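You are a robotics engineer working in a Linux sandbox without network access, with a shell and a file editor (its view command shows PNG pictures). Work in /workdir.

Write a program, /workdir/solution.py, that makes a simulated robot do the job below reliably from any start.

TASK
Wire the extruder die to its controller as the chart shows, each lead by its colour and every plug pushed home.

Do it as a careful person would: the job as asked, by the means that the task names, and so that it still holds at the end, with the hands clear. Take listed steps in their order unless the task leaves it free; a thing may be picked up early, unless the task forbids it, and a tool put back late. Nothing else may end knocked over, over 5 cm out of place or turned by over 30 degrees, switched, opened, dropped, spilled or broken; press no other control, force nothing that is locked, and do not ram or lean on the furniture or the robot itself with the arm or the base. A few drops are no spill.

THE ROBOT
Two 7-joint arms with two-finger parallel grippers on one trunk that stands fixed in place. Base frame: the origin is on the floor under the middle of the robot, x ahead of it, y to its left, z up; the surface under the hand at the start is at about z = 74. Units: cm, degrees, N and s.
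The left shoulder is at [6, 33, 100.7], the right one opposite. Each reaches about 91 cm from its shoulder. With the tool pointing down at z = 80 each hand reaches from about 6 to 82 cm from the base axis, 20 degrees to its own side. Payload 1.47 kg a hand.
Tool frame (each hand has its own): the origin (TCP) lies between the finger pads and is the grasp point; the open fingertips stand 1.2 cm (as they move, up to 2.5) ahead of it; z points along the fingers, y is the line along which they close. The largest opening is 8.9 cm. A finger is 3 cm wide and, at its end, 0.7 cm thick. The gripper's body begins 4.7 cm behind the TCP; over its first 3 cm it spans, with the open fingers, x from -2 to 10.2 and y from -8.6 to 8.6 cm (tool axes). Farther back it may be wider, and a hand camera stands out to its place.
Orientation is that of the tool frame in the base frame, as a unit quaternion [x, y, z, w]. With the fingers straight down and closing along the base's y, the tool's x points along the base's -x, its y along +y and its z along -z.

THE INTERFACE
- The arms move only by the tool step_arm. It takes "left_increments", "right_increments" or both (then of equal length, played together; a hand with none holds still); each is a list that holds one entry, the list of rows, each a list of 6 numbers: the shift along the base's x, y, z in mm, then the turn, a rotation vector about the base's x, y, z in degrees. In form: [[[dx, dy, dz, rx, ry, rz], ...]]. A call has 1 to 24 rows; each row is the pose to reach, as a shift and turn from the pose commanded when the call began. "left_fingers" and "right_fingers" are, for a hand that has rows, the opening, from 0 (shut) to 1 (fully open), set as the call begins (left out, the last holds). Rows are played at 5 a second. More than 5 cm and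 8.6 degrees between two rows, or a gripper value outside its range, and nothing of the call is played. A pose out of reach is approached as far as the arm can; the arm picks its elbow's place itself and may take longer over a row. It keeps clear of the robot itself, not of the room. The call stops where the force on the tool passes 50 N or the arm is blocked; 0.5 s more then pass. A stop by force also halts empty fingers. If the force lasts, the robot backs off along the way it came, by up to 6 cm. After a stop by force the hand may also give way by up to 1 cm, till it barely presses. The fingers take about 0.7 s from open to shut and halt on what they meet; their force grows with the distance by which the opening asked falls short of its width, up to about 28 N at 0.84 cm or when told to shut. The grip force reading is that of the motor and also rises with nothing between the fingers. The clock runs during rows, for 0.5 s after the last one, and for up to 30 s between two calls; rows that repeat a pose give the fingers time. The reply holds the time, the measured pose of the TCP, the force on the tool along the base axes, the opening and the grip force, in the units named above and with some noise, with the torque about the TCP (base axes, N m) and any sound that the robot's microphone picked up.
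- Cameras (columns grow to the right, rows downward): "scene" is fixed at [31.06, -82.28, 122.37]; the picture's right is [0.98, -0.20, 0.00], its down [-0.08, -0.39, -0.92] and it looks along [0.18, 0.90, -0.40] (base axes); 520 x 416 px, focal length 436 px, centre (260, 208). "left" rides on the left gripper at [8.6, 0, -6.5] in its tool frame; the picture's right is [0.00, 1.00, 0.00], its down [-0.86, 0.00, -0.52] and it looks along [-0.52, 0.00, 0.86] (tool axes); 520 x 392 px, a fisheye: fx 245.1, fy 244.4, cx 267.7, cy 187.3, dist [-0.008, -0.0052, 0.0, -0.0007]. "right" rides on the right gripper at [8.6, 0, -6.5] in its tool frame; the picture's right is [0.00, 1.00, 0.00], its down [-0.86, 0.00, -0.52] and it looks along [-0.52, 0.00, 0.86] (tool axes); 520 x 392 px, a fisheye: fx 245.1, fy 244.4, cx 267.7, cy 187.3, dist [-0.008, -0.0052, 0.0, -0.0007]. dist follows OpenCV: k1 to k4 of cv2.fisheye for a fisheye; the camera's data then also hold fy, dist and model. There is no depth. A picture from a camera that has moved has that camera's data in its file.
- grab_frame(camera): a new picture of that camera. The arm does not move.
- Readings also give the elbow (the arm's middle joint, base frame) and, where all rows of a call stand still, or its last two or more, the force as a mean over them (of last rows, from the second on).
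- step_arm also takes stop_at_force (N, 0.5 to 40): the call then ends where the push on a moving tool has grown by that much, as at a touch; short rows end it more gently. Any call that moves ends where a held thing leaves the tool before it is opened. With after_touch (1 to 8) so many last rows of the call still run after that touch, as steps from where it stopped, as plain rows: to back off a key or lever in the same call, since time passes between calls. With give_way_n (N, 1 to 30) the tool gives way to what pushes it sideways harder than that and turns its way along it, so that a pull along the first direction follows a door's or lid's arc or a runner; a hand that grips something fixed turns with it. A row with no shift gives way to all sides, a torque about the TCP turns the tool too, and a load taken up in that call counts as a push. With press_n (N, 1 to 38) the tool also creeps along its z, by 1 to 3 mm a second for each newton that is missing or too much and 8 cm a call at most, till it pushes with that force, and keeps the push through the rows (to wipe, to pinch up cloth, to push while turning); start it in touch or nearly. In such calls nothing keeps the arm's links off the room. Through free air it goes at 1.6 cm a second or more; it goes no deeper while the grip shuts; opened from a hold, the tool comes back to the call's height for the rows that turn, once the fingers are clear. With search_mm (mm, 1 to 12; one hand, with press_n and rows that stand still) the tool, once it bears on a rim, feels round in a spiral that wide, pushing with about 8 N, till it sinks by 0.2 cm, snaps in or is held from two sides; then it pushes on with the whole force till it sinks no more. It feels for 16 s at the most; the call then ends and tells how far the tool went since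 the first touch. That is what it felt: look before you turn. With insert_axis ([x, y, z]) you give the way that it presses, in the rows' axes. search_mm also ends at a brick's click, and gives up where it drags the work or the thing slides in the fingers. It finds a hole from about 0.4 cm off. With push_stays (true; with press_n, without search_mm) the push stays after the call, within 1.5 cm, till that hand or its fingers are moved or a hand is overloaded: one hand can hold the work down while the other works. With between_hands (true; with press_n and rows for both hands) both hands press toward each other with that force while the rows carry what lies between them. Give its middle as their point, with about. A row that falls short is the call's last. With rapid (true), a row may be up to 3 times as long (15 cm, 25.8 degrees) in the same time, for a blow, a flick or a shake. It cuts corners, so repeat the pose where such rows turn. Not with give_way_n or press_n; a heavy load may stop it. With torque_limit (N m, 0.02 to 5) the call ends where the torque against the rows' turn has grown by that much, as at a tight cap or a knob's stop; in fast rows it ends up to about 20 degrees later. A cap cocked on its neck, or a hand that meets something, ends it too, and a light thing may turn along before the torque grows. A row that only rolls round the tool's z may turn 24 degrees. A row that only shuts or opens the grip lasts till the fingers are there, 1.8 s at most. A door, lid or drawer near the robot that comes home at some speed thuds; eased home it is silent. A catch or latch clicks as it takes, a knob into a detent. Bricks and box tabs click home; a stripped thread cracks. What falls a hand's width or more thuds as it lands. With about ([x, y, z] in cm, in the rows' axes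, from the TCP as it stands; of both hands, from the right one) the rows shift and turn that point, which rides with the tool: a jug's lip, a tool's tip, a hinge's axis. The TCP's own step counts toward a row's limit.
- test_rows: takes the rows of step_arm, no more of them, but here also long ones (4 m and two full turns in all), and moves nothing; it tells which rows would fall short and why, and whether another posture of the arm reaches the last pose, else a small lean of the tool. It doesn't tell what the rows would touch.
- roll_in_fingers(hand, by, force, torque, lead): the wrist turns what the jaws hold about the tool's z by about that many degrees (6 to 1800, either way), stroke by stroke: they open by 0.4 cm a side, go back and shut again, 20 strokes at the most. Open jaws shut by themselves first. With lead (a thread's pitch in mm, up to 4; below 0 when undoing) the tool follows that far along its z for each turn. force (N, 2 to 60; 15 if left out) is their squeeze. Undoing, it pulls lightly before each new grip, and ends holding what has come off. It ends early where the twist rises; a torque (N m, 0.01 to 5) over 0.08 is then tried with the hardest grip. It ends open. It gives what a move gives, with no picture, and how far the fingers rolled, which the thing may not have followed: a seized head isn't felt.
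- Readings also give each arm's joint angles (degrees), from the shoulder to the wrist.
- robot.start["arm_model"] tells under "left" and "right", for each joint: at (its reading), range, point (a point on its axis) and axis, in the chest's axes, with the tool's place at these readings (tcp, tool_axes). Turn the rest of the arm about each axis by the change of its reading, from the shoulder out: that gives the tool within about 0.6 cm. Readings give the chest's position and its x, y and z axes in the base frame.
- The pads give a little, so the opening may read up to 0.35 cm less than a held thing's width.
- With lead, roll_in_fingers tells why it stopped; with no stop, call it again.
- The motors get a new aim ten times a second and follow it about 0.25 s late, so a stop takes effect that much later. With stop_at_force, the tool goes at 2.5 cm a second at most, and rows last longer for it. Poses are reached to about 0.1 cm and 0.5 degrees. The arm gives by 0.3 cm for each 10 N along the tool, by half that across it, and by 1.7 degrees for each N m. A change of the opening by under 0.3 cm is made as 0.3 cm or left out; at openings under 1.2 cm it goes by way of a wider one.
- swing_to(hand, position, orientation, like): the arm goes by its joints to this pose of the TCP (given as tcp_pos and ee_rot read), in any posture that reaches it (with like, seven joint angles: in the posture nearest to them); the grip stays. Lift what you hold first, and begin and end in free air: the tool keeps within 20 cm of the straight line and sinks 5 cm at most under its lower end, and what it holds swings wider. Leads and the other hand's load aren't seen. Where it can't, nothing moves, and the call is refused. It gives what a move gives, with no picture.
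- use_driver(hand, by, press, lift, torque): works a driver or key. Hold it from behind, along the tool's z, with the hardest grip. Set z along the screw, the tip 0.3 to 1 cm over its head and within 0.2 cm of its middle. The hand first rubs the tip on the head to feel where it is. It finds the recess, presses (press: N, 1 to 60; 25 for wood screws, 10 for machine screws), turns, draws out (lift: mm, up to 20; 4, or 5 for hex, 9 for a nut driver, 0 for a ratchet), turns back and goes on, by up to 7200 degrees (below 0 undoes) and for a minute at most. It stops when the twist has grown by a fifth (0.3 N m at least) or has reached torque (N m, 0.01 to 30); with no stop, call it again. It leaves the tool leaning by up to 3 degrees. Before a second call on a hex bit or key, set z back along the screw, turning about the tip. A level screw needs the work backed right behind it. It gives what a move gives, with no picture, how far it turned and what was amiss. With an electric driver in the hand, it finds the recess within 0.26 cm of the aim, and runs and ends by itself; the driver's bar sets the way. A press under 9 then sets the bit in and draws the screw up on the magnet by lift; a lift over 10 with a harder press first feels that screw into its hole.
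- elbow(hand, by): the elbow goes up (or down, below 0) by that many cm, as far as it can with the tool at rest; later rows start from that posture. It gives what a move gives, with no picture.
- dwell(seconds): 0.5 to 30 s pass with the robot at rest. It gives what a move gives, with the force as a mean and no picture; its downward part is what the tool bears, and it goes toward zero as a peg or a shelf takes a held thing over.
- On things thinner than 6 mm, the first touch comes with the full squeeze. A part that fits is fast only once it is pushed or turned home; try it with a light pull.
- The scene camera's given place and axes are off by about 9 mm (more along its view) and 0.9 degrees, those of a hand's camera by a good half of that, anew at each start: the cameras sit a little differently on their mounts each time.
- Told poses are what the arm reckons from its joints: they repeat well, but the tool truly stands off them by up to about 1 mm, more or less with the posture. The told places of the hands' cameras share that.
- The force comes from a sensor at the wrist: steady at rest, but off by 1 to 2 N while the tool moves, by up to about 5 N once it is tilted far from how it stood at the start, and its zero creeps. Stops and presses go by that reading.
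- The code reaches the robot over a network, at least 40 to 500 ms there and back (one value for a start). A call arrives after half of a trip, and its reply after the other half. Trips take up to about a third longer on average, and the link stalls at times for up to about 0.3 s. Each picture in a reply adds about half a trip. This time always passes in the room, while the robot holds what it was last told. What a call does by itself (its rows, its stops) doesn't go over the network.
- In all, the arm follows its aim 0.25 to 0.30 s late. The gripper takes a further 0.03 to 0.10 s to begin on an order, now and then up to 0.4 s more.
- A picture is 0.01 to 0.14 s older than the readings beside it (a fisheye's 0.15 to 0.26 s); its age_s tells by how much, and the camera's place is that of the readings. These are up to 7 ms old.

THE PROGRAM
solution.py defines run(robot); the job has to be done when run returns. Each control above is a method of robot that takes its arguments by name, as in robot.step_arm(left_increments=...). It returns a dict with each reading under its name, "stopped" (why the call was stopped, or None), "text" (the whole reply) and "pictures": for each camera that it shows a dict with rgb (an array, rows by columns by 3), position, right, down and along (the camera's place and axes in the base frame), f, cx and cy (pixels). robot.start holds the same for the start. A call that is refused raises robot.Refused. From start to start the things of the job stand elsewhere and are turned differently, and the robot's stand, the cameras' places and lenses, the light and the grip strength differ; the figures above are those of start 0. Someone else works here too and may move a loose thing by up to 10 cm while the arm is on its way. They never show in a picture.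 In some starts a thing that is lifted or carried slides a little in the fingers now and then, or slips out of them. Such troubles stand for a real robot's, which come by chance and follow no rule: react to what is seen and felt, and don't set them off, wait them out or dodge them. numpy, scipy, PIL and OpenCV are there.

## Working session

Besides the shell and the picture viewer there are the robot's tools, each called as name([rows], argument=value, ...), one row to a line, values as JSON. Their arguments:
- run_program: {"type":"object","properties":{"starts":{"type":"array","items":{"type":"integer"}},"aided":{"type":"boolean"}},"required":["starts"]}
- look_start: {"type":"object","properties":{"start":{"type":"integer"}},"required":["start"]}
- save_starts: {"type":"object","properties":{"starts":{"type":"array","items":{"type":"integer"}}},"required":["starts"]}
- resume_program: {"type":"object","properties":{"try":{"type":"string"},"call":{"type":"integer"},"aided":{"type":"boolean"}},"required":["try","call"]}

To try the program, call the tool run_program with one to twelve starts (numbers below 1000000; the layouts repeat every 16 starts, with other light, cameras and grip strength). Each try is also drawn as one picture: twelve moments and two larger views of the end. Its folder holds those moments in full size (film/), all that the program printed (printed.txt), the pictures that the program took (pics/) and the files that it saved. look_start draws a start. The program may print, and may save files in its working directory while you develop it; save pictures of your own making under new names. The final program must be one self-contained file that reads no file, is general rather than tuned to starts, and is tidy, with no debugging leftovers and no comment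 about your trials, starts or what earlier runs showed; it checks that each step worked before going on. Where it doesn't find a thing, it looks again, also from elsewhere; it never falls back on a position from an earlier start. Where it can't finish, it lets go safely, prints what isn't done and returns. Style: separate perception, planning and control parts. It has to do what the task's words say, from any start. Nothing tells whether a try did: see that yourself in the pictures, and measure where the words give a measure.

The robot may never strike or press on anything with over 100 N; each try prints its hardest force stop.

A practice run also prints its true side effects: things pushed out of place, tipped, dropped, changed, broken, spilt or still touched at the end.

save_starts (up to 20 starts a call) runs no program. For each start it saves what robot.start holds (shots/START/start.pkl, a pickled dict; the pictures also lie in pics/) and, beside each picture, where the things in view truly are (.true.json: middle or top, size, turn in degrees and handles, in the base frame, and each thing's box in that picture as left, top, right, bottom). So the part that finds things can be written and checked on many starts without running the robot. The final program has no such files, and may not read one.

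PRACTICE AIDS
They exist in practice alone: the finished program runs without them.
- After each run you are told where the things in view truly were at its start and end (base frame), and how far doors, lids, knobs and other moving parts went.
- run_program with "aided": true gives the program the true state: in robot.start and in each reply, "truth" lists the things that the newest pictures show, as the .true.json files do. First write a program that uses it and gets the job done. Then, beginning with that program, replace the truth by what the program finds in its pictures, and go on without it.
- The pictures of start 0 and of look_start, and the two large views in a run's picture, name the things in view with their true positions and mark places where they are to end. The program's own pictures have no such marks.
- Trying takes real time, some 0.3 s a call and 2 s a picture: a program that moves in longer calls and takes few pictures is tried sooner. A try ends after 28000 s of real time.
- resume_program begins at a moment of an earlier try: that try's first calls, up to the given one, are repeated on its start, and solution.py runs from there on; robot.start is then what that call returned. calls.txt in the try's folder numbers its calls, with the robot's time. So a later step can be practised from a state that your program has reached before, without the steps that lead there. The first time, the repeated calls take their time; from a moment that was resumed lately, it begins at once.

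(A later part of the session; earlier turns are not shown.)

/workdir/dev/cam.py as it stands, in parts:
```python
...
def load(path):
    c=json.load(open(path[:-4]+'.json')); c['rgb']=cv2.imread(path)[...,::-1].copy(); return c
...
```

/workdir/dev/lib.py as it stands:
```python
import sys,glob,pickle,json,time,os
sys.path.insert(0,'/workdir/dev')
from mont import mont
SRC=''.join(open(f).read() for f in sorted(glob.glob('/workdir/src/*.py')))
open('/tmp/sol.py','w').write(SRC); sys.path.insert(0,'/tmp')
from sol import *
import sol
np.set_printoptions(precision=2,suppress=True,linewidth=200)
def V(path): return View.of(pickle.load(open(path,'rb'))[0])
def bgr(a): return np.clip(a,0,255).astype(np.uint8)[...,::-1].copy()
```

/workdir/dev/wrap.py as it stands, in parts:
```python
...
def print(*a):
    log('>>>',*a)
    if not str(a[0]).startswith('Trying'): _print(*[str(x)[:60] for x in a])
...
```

View /tmp/v.png

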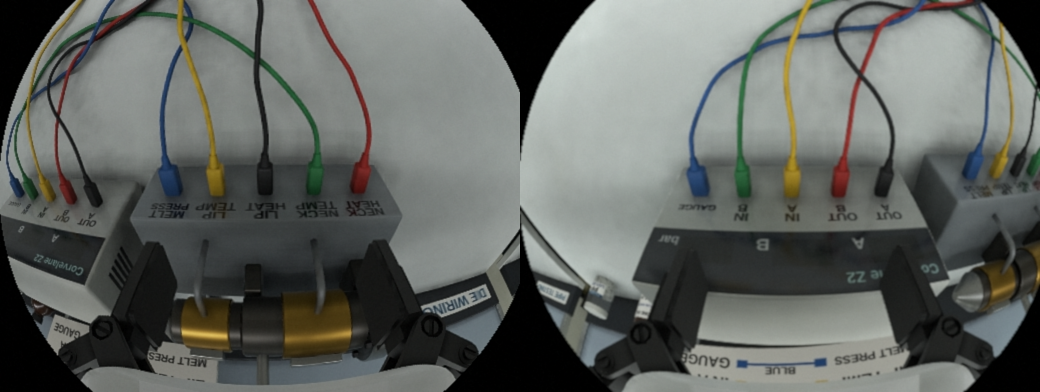

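run_program(starts=[181,134,136,137,138,139,189,143])

```text
start 181: the program ran to its end; ended at 719 s after 320 calls; force stops 0; side effects: none; picture: runs/034_start181/film.png
truly, at the start (base frame, cm): yellow lead middle [34.3, -0.1, 74.2]; yellow plug middle [37.8, 26.0, 74.6], turned -8.0 degrees; yellow plug middle [30.7, -26.2, 74.6], turned 172.0 degrees; red lead middle [41.8, -5.2, 74.2]; red plug middle [43.8, 20.8, 74.6], turned -4.0 degrees; red plug middle [39.9, -31.2, 74.6], turned 176.0 degrees; blue lead middle [48.7, 1.3, 74.4]; blue plug middle [46.6, 26.9, 74.6], turned 2.0 degrees; blue plug middle [50.8, -24.3, 74.6], turned -178.0 degrees; green lead middle [49.5, -4.8, 74.3]; green plug middle [51.5, 20.6, 74.6], turned -9.0 degrees; green plug middle [45.7, -29.8, 74.6], turned 168.0 degrees; black lead middle [53.9, -5.7, 74.2]; black plug middle [54.8, 20.3, 74.6], turned -2.0 degrees; black plug middle [53.1, -31.8, 74.6], turned 178.0 degrees; extruder die middle [68.0, 14.5, 85.7], turned -69.0 degrees
truly, at the end (base frame, cm): yellow lead middle [48.6, -4.5, 76.5]; yellow plug middle [62.3, 8.0, 78.9], turned -69.0 degrees; yellow plug middle [60.2, -16.1, 78.9], turned -86.0 degrees; red lead middle [47.4, 1.7, 76.2]; red plug middle [57.7, 19.1, 78.9], turned -69.0 degrees; red plug middle [59.8, -12.1, 78.9], turned -86.0 degrees; blue lead middle [50.3, -10.1, 76.1]; blue plug middle [63.5, 4.2, 78.9], turned -69.0 degrees; blue plug middle [60.4, -24.0, 78.9], turned -87.0 degrees; green lead middle [49.6, -3.7, 76.0]; green plug middle [59.4, 15.4, 78.9], turned -69.0 degrees; green plug middle [60.5, -20.0, 78.9], turned -87.0 degrees; black lead middle [48.0, -1.1, 76.0]; black plug middle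 [60.6, 11.6, 78.9], turned -69.0 degrees; black plug middle [59.6, -8.1, 78.9], turned -86.0 degrees; extruder die middle [68.0, 14.5, 85.7], turned -69.0 degrees

start 134: the program ran to its end; ended at 761 s after 329 calls; force stops 0; side effects: none; picture: runs/034_start134/film.png
truly, at the start (base frame, cm): yellow lead middle [29.5, -6.3, 74.2]; yellow plug middle [29.7, 20.0, 74.6], turned -1.0 degrees; yellow plug middle [29.2, -32.6, 74.6], turned 179.0 degrees; red lead middle [33.5, 2.6, 74.2]; red plug middle [29.6, 28.4, 74.6], turned 9.0 degrees; red plug middle [37.5, -23.2, 74.6], turned -171.0 degrees; blue lead middle [43.6, 9.3, 74.2]; blue plug middle [45.1, 35.3, 74.6], turned -3.0 degrees; blue plug middle [42.3, -16.7, 74.6], turned 177.0 degrees; green lead middle [48.7, 12.1, 74.4]; green plug middle [50.8, 38.3, 74.6], turned -5.0 degrees; green plug middle [47.4, -14.3, 74.6], turned 177.0 degrees; black lead middle [47.4, -2.7, 74.3]; black plug middle [51.2, 22.6, 74.6], turned -15.0 degrees; black plug middle [45.7, -28.5, 74.6], turned 177.0 degrees; heater controller middle [61.6, -10.5, 81.2], turned -99.0 degrees
truly, at the end (base frame, cm): yellow lead middle [41.4, 5.1, 76.2]; yellow plug middle [53.5, 18.6, 78.9], turned -84.0 degrees; yellow plug middle [54.2, -9.1, 78.9], turned -100.0 degrees; red lead middle [42.9, 12.5, 76.7]; red plug middle [52.2, 30.6, 78.9], turned -85.0 degrees; red plug middle [54.7, -5.1, 78.9], turned -100.0 degrees; blue lead middle [42.6, 1.1, 76.0]; blue plug middle [53.5, 14.6, 78.9], turned -85.0 degrees; blue plug middle [52.5, -16.9, 78.9], turned -100.0 degrees; green lead middle [44.2, 6.8, 76.0]; green plug middle [52.8, 26.6, 78.9], turned -85.0 degrees; green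 plug middle [53.5, -13.0, 78.9], turned -101.0 degrees; black lead middle [42.3, 8.8, 76.1]; black plug middle [52.9, 22.6, 78.9], turned -85.0 degrees; black plug middle [55.4, -1.2, 78.9], turned -99.0 degrees; heater controller middle [61.8, -10.4, 81.2], turned -100.0 degrees

start 136: the program ran to its end; ended at 659 s after 254 calls; force stops 0; side effects: none; picture: runs/034_start136/film.png
truly, at the start (base frame, cm): yellow lead middle [33.7, 8.4, 74.2]; yellow plug middle [34.5, 34.7, 74.6], turned -2.0 degrees; yellow plug middle [32.9, -17.9, 74.6], turned 178.0 degrees; red lead middle [38.7, 0.9, 74.3]; red plug middle [33.8, 26.5, 74.6], turned 11.0 degrees; red plug middle [43.6, -24.7, 74.6], turned -169.0 degrees; blue lead middle [45.5, 15.2, 74.2]; blue plug middle [45.6, 41.2, 74.6], turned 0.0 degrees; blue plug middle [45.4, -10.9, 74.6], turned 180.0 degrees; green lead middle [55.0, 18.3, 74.3]; green plug middle [58.1, 43.9, 74.6], turned -8.0 degrees; green plug middle [51.6, -7.2, 74.6], turned 175.0 degrees; black lead middle [54.7, 6.3, 74.2]; black plug middle [54.4, 31.5, 74.6], turned -9.0 degrees; black plug middle [54.8, -18.9, 74.6], turned -180.0 degrees; heater controller middle [68.2, -3.1, 81.2], turned -79.0 degrees
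truly, at the end (base frame, cm): yellow lead middle [49.3, 10.4, 76.4]; yellow plug middle [60.9, 23.8, 78.9], turned -93.0 degrees; yellow plug middle [60.7, -4.5, 78.9], turned -79.0 degrees; red lead middle [51.1, 16.2, 77.0]; red plug middle [61.4, 35.7, 78.9], turned -92.0 degrees; red plug middle [59.7, -0.7, 78.9], turned -79.0 degrees; blue lead middle [50.4, 3.1, 76.3]; blue plug middle [60.4, 19.8, 78.9], turned -93.0 degrees; blue plug middle [61.9, -12.4, 78.9], turned -80.0 degrees; green lead middle [53.8, 11.2, 76.1]; green plug middle [61.3, 31.7, 78.9], turned -93.0 degrees; green plug middle [61.4, -8.4, 78.9], turned -80.0 degrees; black lead middle [48.2, 15.2, 75.8]; black plug middle [60.9, 27.8, 78.9], turned -93.0 degrees; black plug middle [58.9, 3.3, 78.9], turned -79.0 degrees; heater controller middle [68.2, -3.1, 81.2], turned -79.0 degrees
Trying again: the left hand was stopped with the plug: it fell short.

start 137: the program ran to its end; ended at 973 s after 407 calls; force stops 0; side effects: none; picture: runs/034_start137/film.png
truly, at the start (base frame, cm): yellow lead middle [30.1, 14.5, 74.2]; yellow plug middle [27.0, 40.6, 74.6], turned 7.0 degrees; yellow plug middle [33.1, -11.6, 74.6], turned -173.0 degrees; red lead middle [49.8, 20.5, 74.5]; red plug middle [46.8, 45.9, 74.6], turned 1.0 degrees; red plug middle [52.5, -4.9, 74.6], turned 177.0 degrees; blue lead middle [48.2, 17.9, 74.2]; blue plug middle [54.2, 43.2, 74.6], turned -13.0 degrees; blue plug middle [42.3, -7.5, 74.6], turned 167.0 degrees; green lead middle [45.8, 8.3, 74.3]; green plug middle [45.3, 34.6, 74.6], turned 0.0 degrees; green plug middle [45.6, -18.0, 74.6], turned -180.0 degrees; black lead middle [51.6, 8.4, 74.4]; black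 plug middle [51.4, 34.3, 74.8], turned 7.0 degrees; black plug middle [50.3, -17.5, 74.6], turned 179.0 degrees; heater controller middle [62.3, -8.7, 81.2], turned -90.0 degrees
truly, at the end (base frame, cm): yellow lead middle [43.9, 5.0, 76.3]; yellow plug middle [58.2, 16.7, 78.9], turned -87.0 degrees; yellow plug middle [54.6, -8.7, 78.9], turned -90.0 degrees; red lead middle [45.5, 12.6, 76.2]; red plug middle [57.3, 28.7, 78.9], turned -87.0 degrees; red plug middle [54.3, -4.7, 78.9], turned -90.0 degrees; blue lead middle [45.9, 1.0, 76.3]; blue plug middle [58.1, 12.7, 78.9], turned -87.0 degrees; blue plug middle [54.3, -16.6, 79.0], turned -91.0 degrees; green lead middle [46.5, 6.3, 76.0]; green plug middle [57.8, 24.7, 78.9], turned -87.0 degrees; green plug middle [54.6, -12.7, 78.9], turned -90.0 degrees; black lead middle [44.7, 6.5, 76.1]; black plug middle [57.7, 20.7, 78.9], turned -87.0 degrees; black plug middle [54.4, -0.7, 78.9], turned -90.0 degrees; heater controller middle [62.3, -8.7, 81.2], turned -90.0 degrees

start 138: the program ran to its end; ended at 629 s after 274 calls; force stops 0; side effects: none; picture: runs/034_start138/film.png
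truly, at the start (base frame, cm): yellow lead middle [48.4, 12.0, 74.2]; yellow plug middle [48.7, 38.3, 74.6], turned -1.0 degrees; yellow plug middle [48.1, -14.3, 74.6], turned 179.0 degrees; red lead middle [44.5, 6.4, 74.2]; red plug middle [45.4, 32.4, 74.6], turned -2.0 degrees; red plug middle [43.5, -19.7, 74.6], turned 178.0 degrees; blue lead middle [59.7, 23.1, 74.3]; blue plug middle [61.2, 48.9, 74.6], turned -4.0 degrees; blue plug middle [61.2, -2.7, 74.6], turned -169.0 degrees; green lead middle [57.9, 5.2, 74.3]; green plug middle [62.7, 29.9, 74.6], turned -21.0 degrees; green plug middle [54.8, -20.1, 74.6], turned 171.0 degrees; black lead middle [64.6, 5.3, 74.2]; black plug middle [66.6, 31.3, 74.6], turned -4.0 degrees; black plug middle [62.8, -20.7, 74.6], turned 176.0 degrees
truly, at the end (base frame, cm): yellow lead middle [58.3, 13.5, 76.2]; yellow plug middle [72.6, 27.7, 78.9], turned -74.0 degrees; yellow plug middle [68.0, -0.1, 78.9], turned -87.0 degrees; red lead middle [58.1, 19.8, 76.4]; red plug middle [69.1, 39.2, 78.9], turned -73.0 degrees; red plug middle [67.6, 3.9, 78.9], turned -87.0 degrees; blue lead middle [60.4, 8.9, 76.1]; blue plug middle [73.4, 23.8, 78.9], turned -74.0 degrees; blue plug middle [68.2, -8.0, 78.9], turned -88.0 degrees; green lead middle [60.5, 14.8, 76.0]; green plug middle [70.4, 35.4, 78.9], turned -74.0 degrees; green plug middle [68.2, -4.0, 78.9], turned -88.0 degrees; black lead middle [61.6, 15.6, 76.4]; black plug middle [71.3, 31.5, 79.0], turned -74.0 degrees; black plug middle [67.4, 7.9, 78.9], turned -86.0 degrees; heater controller middle [75.7, 0.3, 81.2], turned -87.0 degrees

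start 139: the program ran to its end; ended at 746 s after 322 calls; force stops 0; side effects: none; picture: runs/034_start139/film.png
truly, at the start (base frame, cm): yellow lead middle [38.0, -7.8, 74.2]; yellow plug middle [36.5, 18.5, 74.6], turned 3.0 degrees; yellow plug middle [39.5, -34.0, 74.6], turned -177.0 degrees; red lead middle [43.1, 11.8, 74.2]; red plug middle [44.9, 37.8, 74.6], turned -4.0 degrees; red plug middle [41.3, -14.3, 74.6], turned 176.0 degrees; blue lead middle [50.8, -4.8, 74.3]; blue plug middle [47.0, 21.0, 74.7], turned 9.0 degrees; blue plug middle [54.5, -30.6, 74.6], turned -172.0 degrees; green lead middle [46.9, 3.1, 74.2]; green plug middle [51.6, 28.9, 74.6], turned -10.0 degrees; green plug middle [42.2, -22.8, 74.6], turned 170.0 degrees; black lead middle [56.0, 7.6, 74.2]; black plug middle [58.7, 33.6, 74.6], turned -6.0 degrees; black plug middle [53.5, -18.3, 74.6], turned 174.0 degrees; extruder die middle [67.1, 15.1, 85.7], turned -91.0 degrees
truly, at the end (base frame, cm): yellow lead middle [46.4, -1.4, 76.1]; yellow plug middle [59.3, 11.3, 78.9], turned -91.0 degrees; yellow plug middle [57.9, -15.4, 78.8], turned -88.0 degrees; red lead middle [48.2, 6.2, 76.3]; red plug middle [59.4, 23.3, 78.9], turned -91.0 degrees; red plug middle [57.5, -11.3, 78.9], turned -89.0 degrees; blue lead middle [47.8, -8.4, 75.9]; blue plug middle [59.0, 7.3, 78.9], turned -91.0 degrees; blue plug middle [58.0, -23.4, 78.9], turned -88.0 degrees; green lead middle [49.5, 0.0, 76.5]; green plug middle [59.5, 19.3, 78.9], turned -91.0 degrees; green plug middle [58.0, -19.3, 78.9], turned -88.0 degrees; black lead middle [48.0, 6.4, 76.4]; black plug middle [59.2, 15.3, 78.9], turned -91.0 degrees; black plug middle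 [57.4, -7.4, 78.9], turned -87.0 degrees; heater controller middle [65.6, -15.1, 81.2], turned -88.0 degrees
Trying again: something is under the fingers at the black plug.

start 189: the program ran to its end; ended at 590 s after 274 calls; force stops 0; side effects: none; picture: runs/034_start189/film.png
truly, at the start (base frame, cm): yellow lead middle [38.8, 8.4, 74.2]; yellow plug middle [36.7, 34.6, 74.6], turned 5.0 degrees; yellow plug middle [40.9, -17.9, 74.6], turned -175.0 degrees; red lead middle [51.3, -0.3, 74.4]; red plug middle [46.7, 25.2, 74.6], turned 13.0 degrees; red plug middle [57.9, -25.3, 74.6], turned -158.0 degrees; blue lead middle [56.2, 20.1, 74.3]; blue plug middle [55.2, 46.1, 74.6], turned 3.0 degrees; blue plug middle [57.5, -5.9, 75.0], turned -175.0 degrees; green lead middle [51.9, 2.4, 74.2]; green plug middle [53.3, 28.7, 74.6], turned -3.0 degrees; green plug middle [49.7, -23.7, 74.6], turned 178.0 degrees; black lead middle [57.1, 0.3, 74.2]; black plug middle [60.4, 26.0, 74.6], turned -7.0 degrees; black plug middle [53.6, -25.2, 74.6], turned -180.0 degrees
truly, at the end (base frame, cm): yellow lead middle [51.8, 11.2, 76.2]; yellow plug middle [63.8, 23.8, 78.8], turned -96.0 degrees; yellow plug middle [64.4, -3.6, 78.9], turned -101.0 degrees; red lead middle [56.4, 17.0, 76.1]; red plug middle [65.0, 35.7, 78.9], turned -95.0 degrees; red plug middle [65.0, 0.4, 78.9], turned -102.0 degrees; blue lead middle [53.3, 7.0, 76.1]; blue plug middle [63.1, 19.8, 78.9], turned -97.0 degrees; blue plug middle [62.6, -11.4, 78.9], turned -102.0 degrees; green lead middle [55.5, 12.3, 76.0]; green plug middle [64.8, 31.7, 78.9], turned -96.0 degrees; green plug middle [63.6, -7.5, 78.9], turned -102.0 degrees;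 black lead middle [54.9, 13.6, 76.5]; black plug middle [64.0, 27.8, 78.8], turned -96.0 degrees; black plug middle [65.8, 4.2, 78.9], turned -101.0 degrees; heater controller middle [72.0, -5.1, 81.2], turned -101.0 degrees

start 143: the program ran to its end; ended at 755 s after 358 calls; force stops 0; side effects: none; picture: runs/034_start143/film.png
truly, at the start (base frame, cm): yellow lead middle [34.1, -2.1, 74.2]; yellow plug middle [29.1, 23.7, 74.6], turned 11.0 degrees; yellow plug middle [39.1, -27.9, 74.6], turned -169.0 degrees; red lead middle [40.1, -3.1, 74.2]; red plug middle [37.3, 22.8, 74.6], turned 6.0 degrees; red plug middle [42.8, -29.0, 74.6], turned -174.0 degrees; blue lead middle [51.2, 16.1, 74.4]; blue plug middle [47.1, 40.8, 74.6], turned 0.0 degrees; blue plug middle [51.8, -8.7, 74.7], turned 170.0 degrees; green lead middle [51.0, -5.8, 74.2]; green plug middle [46.3, 20.0, 74.6], turned 9.0 degrees; green plug middle [55.8, -31.5, 74.6], turned -170.0 degrees; black lead middle [50.8, 5.6, 74.4]; black plug middle [50.2, 31.4, 74.6], turned 3.0 degrees; black plug middle [50.1, -20.0, 74.6], turned -176.0 degrees; heater controller middle [63.1, -14.0, 81.2], turned -88.0 degrees
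truly, at the end (base frame, cm): yellow lead middle [44.1, 0.2, 76.4]; yellow plug middle [56.7, 13.7, 78.9], turned -98.0 degrees; yellow plug middle [55.4, -14.4, 78.9], turned -87.0 degrees; red lead middle [48.3, 5.9, 76.1]; red plug middle [58.3, 25.6, 78.9], turned -98.0 degrees; red plug middle [55.0, -10.4, 78.9], turned -88.0 degrees; blue lead middle [49.1, -1.5, 77.0]; blue plug middle [55.9, 9.8, 78.9], turned -98.0 degrees; blue plug middle [55.5, -22.3, 78.9], turned -89.0 degrees; green lead middle [48.8, 1.4, 76.5]; green plug middle [57.9, 21.6, 78.9], turned -98.0 degrees; green plug middle [55.5, -18.3, 78.9], turned -88.0 degrees; black lead middle [47.8, 0.9, 76.0]; black plug middle [57.1, 17.7, 78.9], turned -98.0 degrees; black plug middle [54.8, -6.4, 78.9], turned -86.0 degrees; heater controller middle [63.1, -14.0, 81.2], turned -88.0 degrees
Trying again: the fingers closed to 0.00 cm at the blue plug.
```

```bash
cd /workdir && cat > dev/depth.py <<'EOF'
# per line: start, then x y of die,ctrl plugs for yellow red blue green black
import sys,numpy as np
back=np.array([.7,.925,.95,.7,.925]); want=([3,0,4,1,2],[2,1,4,3,0])
for l in sys.stdin:
    v=l.split()
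    if not v: continue
    P=np.array(v[1:],float).reshape(5,2,2); o=v[0]
    for b in (0,1):
        p=P[:,b]; best=None
        for yaw in np.radians(np.arange(-30,30,.1)):
            n=np.array([np.cos(yaw),np.sin(yaw)]); r=np.array([n[1],-n[0]])
            e=np.stack([p@n+back,p@r-4*np.array(want[b])],1); e-=np.median(e,0)
            if best is None or np.abs(e).sum()<np.abs(best).sum(): best=e
        o+='  %s out %.2f aside %.2f'%('die ctl'.split()[b],-best[:,0].min(),np.abs(best[:,1]).max())
    print(o)
EOF
python3 dev/depth.py <<'EOF'
128 54.2 16.9 55.2 -11.2 52.9 28.8 55.3 -7.2 54.3 12.9 54.1 -19.1 53.5 24.9 54.8 -15.1 53.6 20.9 55.7 -3.2
129 52.9 19.3 57.1 -4.5 51.8 31.2 57.3 -0.5 52.9 15.3 56.1 -12.4 52.3 27.3 56.8 -8.5 52.4 23.3 57.7 3.5
130 64.3 32.9 65.3 6.2 65.6 44.8 65.6 10.3 63.5 29.0 64.1 -1.7 65.3 40.8 64.9 2.3 64.5 36.9 66.1 14.2
131 60.7 23.9 57.5 -7.1 63.4 35.6 57.0 -3.1 59.5 20.0 57.6 -15.1 62.6 31.6 57.6 -11.1 61.5 27.8 56.9 0.9
132 62.7 9.6 62.5 -15.7 62.6 21.6 62.0 -11.7 62.5 5.6 62.9 -23.6 62.8 17.6 62.8 -19.6 62.5 13.6 61.6 -7.7
135 63.5 18.1 64.8 -8.7 64.3 30.0 64.9 -4.7 62.9 14.1 64.0 -16.7 64.2 26.0 64.5 -12.7 63.6 22.1 65.2 -0.7
140 53.0 24.3 53.2 2.5 53.2 36.2 53.4 6.5 52.6 20.2 52.1 -5.4 53.3 32.2 52.8 -1.5 52.9 28.3 53.8 10.5
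142 67.8 9.5 66.8 -21.5 67.7 21.5 66.4 -17.5 67.5 5.5 67.0 -29.5 67.9 17.5 67.0 -25.4 67.6 13.5 66.1 -13.5
181 62.3 8.0 60.2 -16.1 57.7 19.1 59.8 -12.1 63.5 4.2 60.4 -24.0 59.4 15.4 60.5 -20.0 60.6 11.6 59.6 -8.1
134 53.5 18.6 54.2 -9.1 52.2 30.6 54.7 -5.1 53.5 14.6 52.5 -16.9 52.8 26.6 53.5 -13.0 52.9 22.6 55.4 -1.2
136 60.9 23.8 60.7 -4.5 61.4 35.7 59.7 -0.7 60.4 19.8 61.9 -12.4 61.3 31.7 61.4 -8.4 60.9 27.8 58.9 3.3
137 58.2 16.7 54.6 -8.7 57.3 28.7 54.3 -4.7 58.1 12.7 54.3 -16.6 57.8 24.7 54.6 -12.7 57.7 20.7 54.4 -0.7
138 72.6 27.7 68.0 -0.1 69.1 39.2 67.6 3.9 73.4 23.8 68.2 -8.0 70.4 35.4 68.2 -4.0 71.3 31.5 67.4 7.9
139 59.3 11.3 57.9 -15.4 59.4 23.3 57.5 -11.3 59.0 7.3 58.0 -23.4 59.5 19.3 58.0 -19.3 59.2 15.3 57.4 -7.4
189 63.8 23.8 64.4 -3.6 65.0 35.7 65.0 0.4 63.1 19.8 62.6 -11.4 64.8 31.7 63.6 -7.5 64.0 27.8 65.8 4.2
143 56.7 13.7 55.4 -14.4 58.3 25.6 55.0 -10.4 55.9 9.8 55.5 -22.3 57.9 21.6 55.5 -18.3 57.1 17.7 54.8 -6.4
EOF
```

```text
128  die out 0.01 aside 0.04  ctl out 0.02 aside 0.07
129  die out 0.04 aside 0.06  ctl out 0.03 aside 0.04
130  die out 0.06 aside 0.04  ctl out 0.02 aside 0.07
131  die out 0.03 aside 0.05  ctl out 0.08 aside 0.02
132  die out 0.04 aside 0.00  ctl out 0.02 aside 0.05
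135  die out 0.02 aside 0.04  ctl out 0.02 aside 0.03
140  die out 0.02 aside 0.09  ctl out 0.02 aside 0.03
142  die out 0.02 aside 0.00  ctl out 0.01 aside 0.08
181  die out 0.04 aside 0.05  ctl out 0.04 aside 0.08
134  die out 0.04 aside 0.04  ctl out 0.03 aside 0.03
136  die out 0.06 aside 0.07  ctl out 0.04 aside 0.08
137  die out 0.02 aside 0.02  ctl out 0.09 aside 0.10
138  die out 0.00 aside 0.02  ctl out 0.02 aside 0.08
139  die out 0.03 aside 0.00  ctl out 0.06 aside 0.10
189  die out 0.06 aside 0.04  ctl out 0.01 aside 0.08
143  die out 0.02 aside 0.02  ctl out 0.07 aside 0.08
```

run_program(starts=[197,205,221,213,153,148,150,159,155,158])

```text
start 197: the program ran to its end; ended at 629 s after 282 calls; force stops 0; side effects: none; picture: runs/035_start197/film.png
truly, at the start (base frame, cm): yellow lead middle [34.3, -0.1, 74.2]; yellow plug middle [37.8, 26.0, 74.6], turned -8.0 degrees; yellow plug middle [30.7, -26.2, 74.6], turned 172.0 degrees; red lead middle [41.8, -5.2, 74.2]; red plug middle [43.8, 20.8, 74.6], turned -4.0 degrees; red plug middle [39.9, -31.2, 74.6], turned 176.0 degrees; blue lead middle [48.7, 1.3, 74.4]; blue plug middle [46.6, 26.9, 74.6], turned 2.0 degrees; blue plug middle [50.8, -24.3, 74.6], turned -178.0 degrees; green lead middle [49.5, -4.8, 74.3]; green plug middle [51.5, 20.6, 74.6], turned -9.0 degrees; green plug middle [45.7, -29.8, 74.6], turned 168.0 degrees; black lead middle [53.9, -5.7, 74.2]; black plug middle [54.8, 20.3, 74.6], turned -2.0 degrees; black plug middle [53.1, -31.8, 74.6], turned 178.0 degrees; heater controller middle [67.2, -11.8, 81.2], turned -92.0 degrees
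truly, at the end (base frame, cm): yellow lead middle [48.6, -4.5, 76.5]; yellow plug middle [62.3, 8.0, 78.9], turned -69.0 degrees; yellow plug middle [60.3, -16.0, 78.9], turned -86.0 degrees; red lead middle [47.4, 1.7, 76.2]; red plug middle [57.7, 19.1, 78.9], turned -69.0 degrees; red plug middle [59.9, -12.0, 78.9], turned -87.0 degrees; blue lead middle [50.3, -10.3, 76.1]; blue plug middle [63.5, 4.2, 78.9], turned -69.0 degrees; blue plug middle [60.5, -24.0, 78.9], turned -87.0 degrees; green lead middle [49.7, -3.7, 75.9]; green plug middle [59.4, 15.4, 78.9], turned -68.0 degrees; green plug middle [60.5, -20.0, 78.9], turned -87.0 degrees; black lead middle [47.7, -0.4, 76.0]; black plug middle [60.6, 11.6, 78.9], turned -69.0 degrees; black plug middle [59.6, -8.0, 78.8], turned -86.0 degrees; extruder die middle [68.0, 14.5, 85.7], turned -69.0 degrees

start 205: the program ran to its end; ended at 685 s after 321 calls; force stops 0; side effects: none; picture: runs/035_start205/film.png
truly, at the start (base frame, cm): yellow lead middle [38.8, 8.4, 74.2]; yellow plug middle [36.7, 34.6, 74.6], turned 5.0 degrees; yellow plug middle [40.9, -17.9, 74.6], turned -175.0 degrees; red lead middle [51.3, -0.3, 74.4]; red plug middle [46.7, 25.2, 74.6], turned 13.0 degrees; red plug middle [57.9, -25.3, 74.6], turned -158.0 degrees; blue lead middle [56.2, 20.1, 74.3]; blue plug middle [55.2, 46.1, 74.6], turned 3.0 degrees; blue plug middle [57.5, -5.9, 75.0], turned -175.0 degrees; green lead middle [51.9, 2.4, 74.2]; green plug middle [53.3, 28.7, 74.6], turned -3.0 degrees; green plug middle [49.7, -23.7, 74.6], turned 178.0 degrees; black lead middle [57.1, 0.3, 74.2]; black plug middle [60.4, 26.0, 74.6], turned -7.0 degrees; black plug middle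 [53.6, -25.2, 74.6], turned -180.0 degrees; heater controller middle [72.0, -5.1, 81.2], turned -101.0 degrees
truly, at the end (base frame, cm): yellow lead middle [51.8, 11.3, 76.2]; yellow plug middle [63.8, 23.8, 78.9], turned -96.0 degrees; yellow plug middle [64.4, -3.6, 78.9], turned -102.0 degrees; red lead middle [55.1, 17.3, 76.3]; red plug middle [65.0, 35.7, 78.9], turned -96.0 degrees; red plug middle [65.0, 0.4, 78.9], turned -102.0 degrees; blue lead middle [53.3, 7.2, 75.9]; blue plug middle [63.1, 19.8, 78.9], turned -97.0 degrees; blue plug middle [62.6, -11.4, 78.9], turned -102.0 degrees; green lead middle [55.1, 12.7, 76.7]; green plug middle [64.8, 31.7, 78.9], turned -97.0 degrees; green plug middle [63.6, -7.5, 78.9], turned -102.0 degrees; black lead middle [54.5, 14.6, 76.1]; black plug middle [64.0, 27.8, 78.8], turned -96.0 degrees; black plug middle [65.8, 4.2, 78.9], turned -101.0 degrees; heater controller middle [72.0, -5.1, 81.2], turned -101.0 degrees
Trying again: the left hand was stopped with the plug: it fell short.

start 221: the program ran to its end; ended at 587 s after 262 calls; force stops 0; side effects: none; picture: runs/035_start221/film.png
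truly, at the start (base frame, cm): yellow lead middle [38.8, 8.4, 74.2]; yellow plug middle [36.7, 34.6, 74.6], turned 5.0 degrees; yellow plug middle [40.9, -17.9, 74.6], turned -175.0 degrees; red lead middle [51.3, -0.3, 74.4]; red plug middle [46.7, 25.2, 74.6], turned 13.0 degrees; red plug middle [57.9, -25.3, 74.6], turned -158.0 degrees; blue lead middle [56.2, 20.1, 74.3]; blue plug middle [55.2, 46.1, 74.6], turned 3.0 degrees; blue plug middle [57.5, -5.9, 75.0], turned -175.0 degrees; green lead middle [51.9, 2.4, 74.2]; green plug middle [53.3, 28.7, 74.6], turned -3.0 degrees; green plug middle [49.7, -23.7, 74.6], turned 178.0 degrees; black lead middle [57.1, 0.3, 74.2]; black plug middle [60.4, 26.0, 74.6], turned -7.0 degrees; black plug middle [53.6, -25.2, 74.6], turned -180.0 degrees; heater controller middle [72.0, -5.1, 81.2], turned -101.0 degrees
truly, at the end (base frame, cm): yellow lead middle [51.8, 11.2, 76.3]; yellow plug middle [63.8, 23.8, 78.9], turned -95.0 degrees; yellow plug middle [64.4, -3.6, 78.9], turned -101.0 degrees; red lead middle [56.1, 16.7, 76.3]; red plug middle [65.0, 35.7, 78.9], turned -96.0 degrees; red plug middle [65.0, 0.3, 78.9], turned -101.0 degrees; blue lead middle [53.3, 7.4, 76.1]; blue plug middle [63.1, 19.8, 78.9], turned -97.0 degrees; blue plug middle [62.6, -11.4, 78.9], turned -101.0 degrees; green lead middle [55.7, 12.6, 76.1]; green plug middle [64.8, 31.7, 78.9], turned -97.0 degrees; green plug middle [63.6, -7.5, 78.9], turned -102.0 degrees; black lead middle [54.9, 15.5, 76.5]; black plug middle [64.1, 27.8, 78.9], turned -96.0 degrees; black plug middle [65.7, 4.2, 78.9], turned -100.0 degrees; heater controller middle [72.0, -5.1, 81.2], turned -101.0 degrees

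start 213: the program ran to its end; ended at 715 s after 349 calls; force stops 0; side effects: none; picture: runs/035_start213/film.png
truly, at the start (base frame, cm): yellow lead middle [34.3, -0.1, 74.2]; yellow plug middle [37.8, 26.0, 74.6], turned -8.0 degrees; yellow plug middle [30.7, -26.2, 74.6], turned 172.0 degrees; red lead middle [41.8, -5.2, 74.2]; red plug middle [43.7, 20.8, 74.6], turned -4.0 degrees; red plug middle [39.9, -31.2, 74.6], turned 176.0 degrees; blue lead middle [48.7, 1.3, 74.4]; blue plug middle [46.6, 26.9, 74.6], turned 2.0 degrees; blue plug middle [50.8, -24.3, 74.6], turned -178.0 degrees; green lead middle [49.5, -4.7, 74.3]; green plug middle [51.4, 20.6, 74.6], turned -9.0 degrees; green plug middle [45.7, -29.8, 74.6], turned 168.0 degrees; black lead middle [53.9, -5.7, 74.2]; black plug middle [54.8, 20.4, 74.6], turned -2.0 degrees; black plug middle [53.1, -31.8, 74.6], turned 178.0 degrees; extruder die middle [68.0, 14.5, 85.7], turned -69.0 degrees
truly, at the end (base frame, cm): yellow lead middle [48.6, -4.2, 76.3]; yellow plug middle [62.3, 8.0, 78.9], turned -68.0 degrees; yellow plug middle [60.2, -15.6, 78.9], turned -87.0 degrees; red lead middle [47.4, 1.9, 76.0]; red plug middle [57.7, 19.1, 78.9], turned -68.0 degrees; red plug middle [59.8, -11.7, 78.9], turned -87.0 degrees; blue lead middle [50.2, -8.5, 76.2]; blue plug middle [63.4, 4.2, 78.9], turned -71.0 degrees; blue plug middle [60.4, -23.6, 78.9], turned -87.0 degrees; green lead middle [49.6, -3.7, 75.9]; green plug middle [59.3, 15.4, 78.9], turned -68.0 degrees; green plug middle [60.4, -19.6, 78.9], turned -87.0 degrees; black lead middle [49.2, -2.3, 76.3]; black plug middle [60.6, 11.7, 78.9], turned -69.0 degrees; black plug middle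 [59.6, -7.7, 78.9], turned -87.0 degrees; extruder die middle [68.0, 14.5, 85.7], turned -69.0 degrees

start 153: the program ran to its end; ended at 634 s after 300 calls; force stops 0; side effects: none; picture: runs/035_start153/film.png
truly, at the start (base frame, cm): yellow lead middle [30.1, 14.5, 74.2]; yellow plug middle [27.0, 40.6, 74.6], turned 7.0 degrees; yellow plug middle [33.1, -11.6, 74.6], turned -173.0 degrees; red lead middle [49.8, 20.5, 74.5]; red plug middle [46.8, 45.9, 74.6], turned 1.0 degrees; red plug middle [52.5, -4.9, 74.6], turned 177.0 degrees; blue lead middle [48.2, 17.9, 74.2]; blue plug middle [54.2, 43.2, 74.6], turned -13.0 degrees; blue plug middle [42.3, -7.5, 74.6], turned 167.0 degrees; green lead middle [45.8, 8.3, 74.3]; green plug middle [45.3, 34.6, 74.6], turned 0.0 degrees; green plug middle [45.6, -18.0, 74.6], turned -180.0 degrees; black lead middle [51.6, 8.4, 74.4]; black plug middle [51.4, 34.3, 74.8], turned 7.0 degrees; black plug middle [50.3, -17.5, 74.6], turned 179.0 degrees; extruder die middle [65.7, 21.1, 85.7], turned -87.0 degrees
truly, at the end (base frame, cm): yellow lead middle [44.0, 5.1, 76.2]; yellow plug middle [58.2, 16.8, 78.9], turned -88.0 degrees; yellow plug middle [54.6, -8.7, 78.9], turned -90.0 degrees; red lead middle [45.5, 11.9, 76.1]; red plug middle [57.3, 28.7, 78.9], turned -87.0 degrees; red plug middle [54.4, -4.7, 78.9], turned -90.0 degrees; blue lead middle [45.0, -0.4, 76.3]; blue plug middle [58.1, 12.7, 78.9], turned -87.0 degrees; blue plug middle [54.3, -16.6, 78.9], turned -90.0 degrees; green lead middle [46.1, 6.5, 76.2]; green plug middle [57.8, 24.7, 78.9], turned -87.0 degrees; green plug middle [54.6, -12.7, 78.9], turned -91.0 degrees; black lead middle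 [45.2, 7.8, 76.0]; black plug middle [57.7, 20.7, 78.9], turned -87.0 degrees; black plug middle [54.4, -0.7, 78.9], turned -89.0 degrees; heater controller middle [62.3, -8.7, 81.2], turned -90.0 degrees

start 148: the program ran to its end; ended at 644 s after 296 calls; force stops 0; side effects: none; picture: runs/035_start148/film.png
truly, at the start (base frame, cm): yellow lead middle [38.7, -5.5, 74.2]; yellow plug middle [43.0, 20.5, 74.6], turned -9.0 degrees; yellow plug middle [34.4, -31.4, 74.6], turned 171.0 degrees; red lead middle [42.7, 5.4, 74.3]; red plug middle [39.2, 31.3, 74.6], turned 8.0 degrees; red plug middle [46.1, -20.4, 74.6], turned -173.0 degrees; blue lead middle [54.2, -3.3, 74.4]; blue plug middle [50.2, 22.4, 74.6], turned 10.0 degrees; blue plug middle [59.1, -29.0, 74.6], turned -170.0 degrees; green lead middle [53.1, -6.0, 74.2]; green plug middle [55.6, 20.2, 74.6], turned -5.0 degrees; green plug middle [50.6, -32.2, 74.6], turned 174.0 degrees; black lead middle [57.6, 6.2, 74.2]; black plug middle [56.7, 32.3, 74.6], turned 6.0 degrees; black plug middle [57.9, -19.9, 74.6], turned -179.0 degrees; extruder die middle [70.5, 13.6, 85.7], turned -90.0 degrees
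truly, at the end (base frame, cm): yellow lead middle [50.2, -3.4, 76.0]; yellow plug middle [62.7, 9.6, 78.9], turned -90.0 degrees; yellow plug middle [62.5, -15.7, 78.9], turned -85.0 degrees; red lead middle [51.2, 3.9, 76.5]; red plug middle [62.6, 21.6, 78.9], turned -89.0 degrees; red plug middle [62.0, -11.7, 78.9], turned -85.0 degrees; blue lead middle [52.3, -5.9, 76.4]; blue plug middle [62.5, 5.6, 78.9], turned -90.0 degrees; blue plug middle [62.9, -23.6, 78.9], turned -86.0 degrees; green lead middle [53.0, -1.4, 76.1]; green plug middle [62.8, 17.6, 78.9], turned -89.0 degrees; green plug middle [62.8, -19.6, 78.9], turned -86.0 degrees; black lead middle [51.2, 3.8, 76.1]; black plug middle [62.5, 13.6, 78.9], turned -91.0 degrees; black plug middle [61.6, -7.8, 78.9], turned -84.0 degrees; heater controller middle [70.2, -15.0, 81.2], turned -85.0 degrees

start 150: the program ran to its end; ended at 601 s after 291 calls; force stops 0; side effects: none; picture: runs/035_start150/film.png
truly, at the start (base frame, cm): yellow lead middle [29.5, -6.3, 74.2]; yellow plug middle [29.7, 20.0, 74.6], turned -1.0 degrees; yellow plug middle [29.2, -32.6, 74.6], turned 179.0 degrees; red lead middle [33.5, 2.6, 74.2]; red plug middle [29.6, 28.4, 74.6], turned 9.0 degrees; red plug middle [37.5, -23.2, 74.6], turned -171.0 degrees; blue lead middle [43.6, 9.3, 74.2]; blue plug middle [45.1, 35.3, 74.6], turned -3.0 degrees; blue plug middle [42.3, -16.7, 74.6], turned 177.0 degrees; green lead middle [48.7, 12.1, 74.4]; green plug middle [50.8, 38.3, 74.6], turned -5.0 degrees; green plug middle [47.4, -14.3, 74.6], turned 177.0 degrees; black lead middle [47.4, -2.7, 74.3]; black plug middle [51.2, 22.6, 74.6], turned -15.0 degrees; black plug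 middle [45.7, -28.5, 74.6], turned 177.0 degrees; extruder die middle [60.8, 23.3, 85.7], turned -85.0 degrees
truly, at the end (base frame, cm): yellow lead middle [41.4, 5.1, 76.2]; yellow plug middle [53.4, 18.6, 78.9], turned -85.0 degrees; yellow plug middle [54.0, -9.2, 78.9], turned -99.0 degrees; red lead middle [43.3, 11.6, 76.1]; red plug middle [52.2, 30.6, 78.9], turned -85.0 degrees; red plug middle [54.5, -5.2, 78.9], turned -99.0 degrees; blue lead middle [45.5, 2.6, 76.3]; blue plug middle [53.5, 14.6, 78.9], turned -85.0 degrees; blue plug middle [52.5, -17.0, 78.9], turned -100.0 degrees; green lead middle [45.5, 7.1, 76.1]; green plug middle [52.7, 26.6, 78.9], turned -85.0 degrees; green plug middle [53.4, -13.1, 78.9], turned -100.0 degrees; black lead middle [47.1, 5.6, 76.3]; black plug middle [52.9, 22.5, 78.9], turned -83.0 degrees; black plug middle [55.1, -1.3, 78.9], turned -99.0 degrees; heater controller middle [61.6, -10.5, 81.2], turned -99.0 degrees

start 159: the program ran to its end; ended at 648 s after 303 calls; force stops 0; side effects: none; picture: runs/035_start159/film.png
truly, at the start (base frame, cm): yellow lead middle [34.1, -2.1, 74.2]; yellow plug middle [29.1, 23.7, 74.6], turned 11.0 degrees; yellow plug middle [39.1, -27.9, 74.6], turned -169.0 degrees; red lead middle [40.1, -3.1, 74.2]; red plug middle [37.3, 22.8, 74.6], turned 6.0 degrees; red plug middle [42.8, -29.0, 74.6], turned -174.0 degrees; blue lead middle [51.2, 16.1, 74.4]; blue plug middle [47.1, 40.8, 74.6], turned 0.0 degrees; blue plug middle [51.8, -8.7, 74.7], turned 170.0 degrees; green lead middle [51.0, -5.8, 74.2]; green plug middle [46.3, 20.0, 74.6], turned 9.0 degrees; green plug middle [55.8, -31.5, 74.6], turned -170.0 degrees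; black lead middle [50.8, 5.6, 74.4]; black plug middle [50.2, 31.4, 74.6], turned 3.0 degrees; black plug middle [50.1, -20.0, 74.6], turned -176.0 degrees; heater controller middle [63.1, -14.1, 81.2], turned -88.0 degrees
truly, at the end (base frame, cm): yellow lead middle [44.2, 0.1, 75.9]; yellow plug middle [56.7, 13.7, 78.9], turned -98.0 degrees; yellow plug middle [55.4, -14.4, 78.9], turned -88.0 degrees; red lead middle [47.7, 6.9, 75.8]; red plug middle [58.3, 25.6, 78.9], turned -98.0 degrees; red plug middle [55.0, -10.4, 78.9], turned -88.0 degrees; blue lead middle [47.6, -2.5, 76.9]; blue plug middle [55.9, 9.8, 78.9], turned -99.0 degrees; blue plug middle [55.5, -22.3, 78.9], turned -88.0 degrees; green lead middle [48.2, 1.7, 76.3]; green plug middle [57.9, 21.6, 78.9], turned -98.0 degrees; green plug middle [55.5, -18.3, 78.9], turned -88.0 degrees; black lead middle [47.1, 4.7, 76.1]; black plug middle [57.1, 17.7, 79.0], turned -99.0 degrees; black plug middle [54.8, -6.4, 78.9], turned -87.0 degrees; heater controller middle [63.1, -14.1, 81.2], turned -88.0 degrees

start 155: the program ran to its end; ended at 708 s after 340 calls; force stops 0; side effects: none; picture: runs/035_start155/film.png
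truly, at the start (base frame, cm): yellow lead middle [38.0, -7.8, 74.2]; yellow plug middle [36.5, 18.5, 74.6], turned 3.0 degrees; yellow plug middle [39.5, -34.0, 74.6], turned -177.0 degrees; red lead middle [43.1, 11.8, 74.2]; red plug middle [44.9, 37.8, 74.6], turned -4.0 degrees; red plug middle [41.3, -14.3, 74.6], turned 176.0 degrees; blue lead middle [50.8, -4.8, 74.3]; blue plug middle [47.0, 21.0, 74.7], turned 9.0 degrees; blue plug middle [54.5, -30.6, 74.6], turned -172.0 degrees; green lead middle [46.9, 3.1, 74.2]; green plug middle [51.6, 28.9, 74.6], turned -10.0 degrees; green plug middle [42.2, -22.8, 74.6], turned 170.0 degrees; black lead middle [56.0, 7.6, 74.2]; black plug middle [58.7, 33.6, 74.6], turned -6.0 degrees; black plug middle [53.5, -18.3, 74.6], turned 174.0 degrees; extruder die middle [67.1, 15.1, 85.7], turned -91.0 degrees
truly, at the end (base frame, cm): yellow lead middle [46.4, -1.5, 76.2]; yellow plug middle [59.3, 11.3, 78.9], turned -91.0 degrees; yellow plug middle [57.9, -15.4, 78.9], turned -88.0 degrees; red lead middle [48.3, 6.2, 76.3]; red plug middle [59.4, 23.3, 78.9], turned -91.0 degrees; red plug middle [57.5, -11.4, 78.9], turned -89.0 degrees; blue lead middle [47.7, -8.7, 75.8]; blue plug middle [59.0, 7.3, 78.9], turned -91.0 degrees; blue plug middle [58.0, -23.4, 78.9], turned -88.0 degrees; green lead middle [49.3, 0.2, 76.5]; green plug middle [59.5, 19.3, 78.9], turned -91.0 degrees; green plug middle [58.1, -19.3, 78.9], turned -89.0 degrees; black lead middle [47.8, 6.0, 76.4]; black plug middle [59.2, 15.3, 78.9], turned -92.0 degrees; black plug middle [57.4, -7.4, 78.9], turned -87.0 degrees; heater controller middle [65.6, -15.1, 81.2], turned -88.0 degrees

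start 158: the program ran to its end; ended at 589 s after 268 calls; force stops 0; side effects: none; picture: runs/035_start158/film.png
truly, at the start (base frame, cm): yellow lead middle [39.0, -3.8, 74.3]; yellow plug middle [34.6, 22.1, 74.6], turned 10.0 degrees; yellow plug middle [43.5, -29.7, 74.6], turned -170.0 degrees; red lead middle [44.6, -11.9, 74.2]; red plug middle [48.5, 13.9, 74.6], turned -9.0 degrees; red plug middle [40.7, -37.7, 74.6], turned 171.0 degrees; blue lead middle [56.0, -3.7, 74.4]; blue plug middle [51.5, 20.8, 74.6], turned -5.0 degrees; blue plug middle [60.0, -28.4, 74.6], turned 168.0 degrees; green lead middle [56.3, -2.9, 74.3]; green plug middle [56.7, 23.3, 74.6], turned -1.0 degrees; green plug middle [56.2, -28.9, 74.6], turned -177.0 degrees; black lead middle [54.5, -9.8, 74.3]; black plug middle [59.4, 15.6, 74.6], turned -4.0 degrees; black plug middle [49.1, -35.2, 74.6], turned 169.0 degrees
truly, at the end (base frame, cm): yellow lead middle [56.3, -4.4, 76.4]; yellow plug middle [67.8, 9.5, 78.9], turned -91.0 degrees; yellow plug middle [66.8, -21.5, 78.9], turned -88.0 degrees; red lead middle [58.0, 1.2, 76.5]; red plug middle [67.6, 21.5, 78.9], turned -88.0 degrees; red plug middle [66.4, -17.5, 78.9], turned -88.0 degrees; blue lead middle [57.6, -12.7, 76.6]; blue plug middle [67.4, 5.5, 78.9], turned -90.0 degrees; blue plug middle [67.0, -29.5, 78.9], turned -87.0 degrees; green lead middle [60.8, -4.1, 76.7]; green plug middle [67.9, 17.5, 78.9], turned -90.0 degrees; green plug middle [67.0, -25.4, 78.9], turned -88.0 degrees; black lead middle [55.7, -1.0, 75.8]; black plug middle [67.6, 13.5, 78.9], turned -91.0 degrees; black plug middle [66.1, -13.5, 78.9], turned -86.0 degrees; heater controller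 middle [74.5, -21.1, 81.2], turned -87.0 degrees
```

```bash
cd /workdir && python3 dev/depth.py <<'EOF'
197 62.3 8.0 60.3 -16.0 57.7 19.1 59.9 -12.0 63.5 4.2 60.5 -24.0 59.4 15.4 60.5 -20.0 60.6 11.6 59.6 -8.0
205 63.8 23.8 64.4 -3.6 65.0 35.7 65.0 0.4 63.1 19.8 62.6 -11.4 64.8 31.7 63.6 -7.5 64.0 27.8 65.8 4.2
221 63.8 23.8 64.4 -3.6 65.0 35.7 65.0 0.3 63.1 19.8 62.6 -11.4 64.8 31.7 63.6 -7.5 64.1 27.8 65.7 4.2
213 62.3 8.0 60.2 -15.6 57.7 19.1 59.8 -11.7 63.4 4.2 60.4 -23.6 59.3 15.4 60.4 -19.6 60.6 11.7 59.6 -7.7
153 58.2 16.8 54.6 -8.7 57.3 28.7 54.4 -4.7 58.1 12.7 54.3 -16.6 57.8 24.7 54.6 -12.7 57.7 20.7 54.4 -0.7
148 62.7 9.6 62.5 -15.7 62.6 21.6 62.0 -11.7 62.5 5.6 62.9 -23.6 62.8 17.6 62.8 -19.6 62.5 13.6 61.6 -7.8
150 53.4 18.6 54.0 -9.2 52.2 30.6 54.5 -5.2 53.5 14.6 52.5 -17.0 52.7 26.6 53.4 -13.1 52.9 22.5 55.1 -1.3
159 56.7 13.7 55.4 -14.4 58.3 25.6 55.0 -10.4 55.9 9.8 55.5 -22.3 57.9 21.6 55.5 -18.3 57.1 17.7 54.8 -6.4
155 59.3 11.3 57.9 -15.4 59.4 23.3 57.5 -11.4 59.0 7.3 58.0 -23.4 59.5 19.3 58.1 -19.3 59.2 15.3 57.4 -7.4
158 67.8 9.5 66.8 -21.5 67.6 21.5 66.4 -17.5 67.4 5.5 67.0 -29.5 67.9 17.5 67.0 -25.4 67.6 13.5 66.1 -13.5
EOF
ls shots | head -30 | tr '\n' ' '; cat dev/off.py | head -30; python3 - <<'EOF'
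import json,glob
for s in range(16):
    T={}
    for d in glob.glob('/workdir/shots/*'):
        if int(d.split('/')[-1])%16==s:
            for f in glob.glob(d+'/**/*.true.json',recursive=True):
                j=json.load(open(f)); j=j if isinstance(j,list) else j.get('things',j)
                for t in j:
                    if t['name'] in('extruder die','heater controller'): T[t['name']]=(t['centre'][:2],t['yaw'])
    print(s,T.get('extruder die'),T.get('heater controller'))
EOF
```

```text
197  die out 0.04 aside 0.05  ctl out 0.02 aside 0.03
205  die out 0.06 aside 0.04  ctl out 0.01 aside 0.08
221  die out 0.03 aside 0.04  ctl out 0.03 aside 0.09
213  die out 0.06 aside 0.05  ctl out 0.01 aside 0.08
153  die out 0.02 aside 0.08  ctl out 0.02 aside 0.10
148  die out 0.04 aside 0.00  ctl out 0.02 aside 0.08
150  die out 0.05 aside 0.08  ctl out 0.03 aside 0.05
159  die out 0.02 aside 0.02  ctl out 0.07 aside 0.08
155  die out 0.03 aside 0.00  ctl out 0.00 aside 0.08
158  die out 0.12 aside 0.00  ctl out 0.01 aside 0.08
0 1 10 11 12 13 14 15 2 3 4 5 6 7 8 9 from lib import *
class Dummy:
    start=pickle.load(open('/workdir/shots/0/start.pkl','rb'))
def loadjob(run):
    job=Wiring(Dummy())
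    for st,(m,y,mount,bz,lab,ar,so,nm,ls) in zip(job.stations,pickle.load(open(f'/workdir/runs/{run}/cal.pk','rb'))):
        st.panel=Panel(m,y); st.first_place=st.panel.box_middle; st.arm.mount=mount; st.arm.bench_z=bz; st.labels=lab; st.hole_areas=ar; st.sockets=so; st.name=nm; st.near_strip,st.far_strip=ls if isinstance(ls,tuple) else (ls,ls)
    return job
CAM=np.array([[0,1,0],[-0.857,0,-0.515],[-0.515,0,0.857]]).T
def view(job,run,n,gap=8.88):
    R=f'/workdir/runs/{run}/'; p,t=pickle.load(open(R+n+'.pk','rb')); p['rgb']=cv2.imread(R+n+'.png')[...,::-1]
    arm=job.stations['lr'.index(n[-1])].arm; v=View.of(p); A=v.pose.axes@CAM.T; A=Rotation.from_matrix(A).as_matrix()
    arm.pose=Pose(v.pose.at-A@CAMERA_IN_HAND,A); arm.gap=gap
    return v.remounted(arm.mount)
def P(p): return f'{p.colour} {p.middle} y{p.yaw:.0f}'
def G(g): return g and f'{g.kind} gap{g.gap:.1f} c{g.cost:.2f} y{wrap(tool_yaw(g.tool)):.0f} roll{np.degrees(np.arcsin(g.tool.axes[2,1])):.0f} {g.place}'
def overview(job,run,l,r):
    vs=[view(job,run,n) for n in (l,r)]
    for st,v in zip(job.stations,vs):
        st.arm.mount=np.zeros(6); st.arm.look=lambda v=v:v; st.overview=job.sight(st.arm)
    job.overlook=lambda *a,**k:None
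    for st in job.stations: st.is_in_place=lambda:True
if __name__=='__main__':
    job=loadjob(sys.argv[1])
    for k,st in enumerate(job.stations): st.seated=[c for c in sys.argv[4+k].split(',') if c] if len(sys.argv)>4 else []
    overview(job,*sys.argv[1:4]); t=time.time()
    for c in job.wanted_plugs(): print(c.station.name,P(c.plug),G(c.grip))
    print('%.1fs'%(time.time()-t)); c=job.next_choice(); print('->',c.station.name,P(c.plug),G(c.grip),c.makes_way)
0 None ([62.8, -11.9], -96.0)
1 ([60.3, 23.8], -86.0) None
2 None None
3 None ([65.1, -6.7], -87.0)
4 ([70.5, 13.6], -90.0) None
5 None ([67.2, -11.8], -92.0)
6 ([60.8, 23.3], -85.0) None
7 ([71.5, 21.4], -95.0) None
8 None None
9 None ([62.3, -8.7], -90.0)
10 None None
11 None ([65.6, -15.1], -88.0)
12 ([60.8, 28.0], -92.0) None
13 None None
14 None None
15 ([64.9, 16.5], -99.0) None
```

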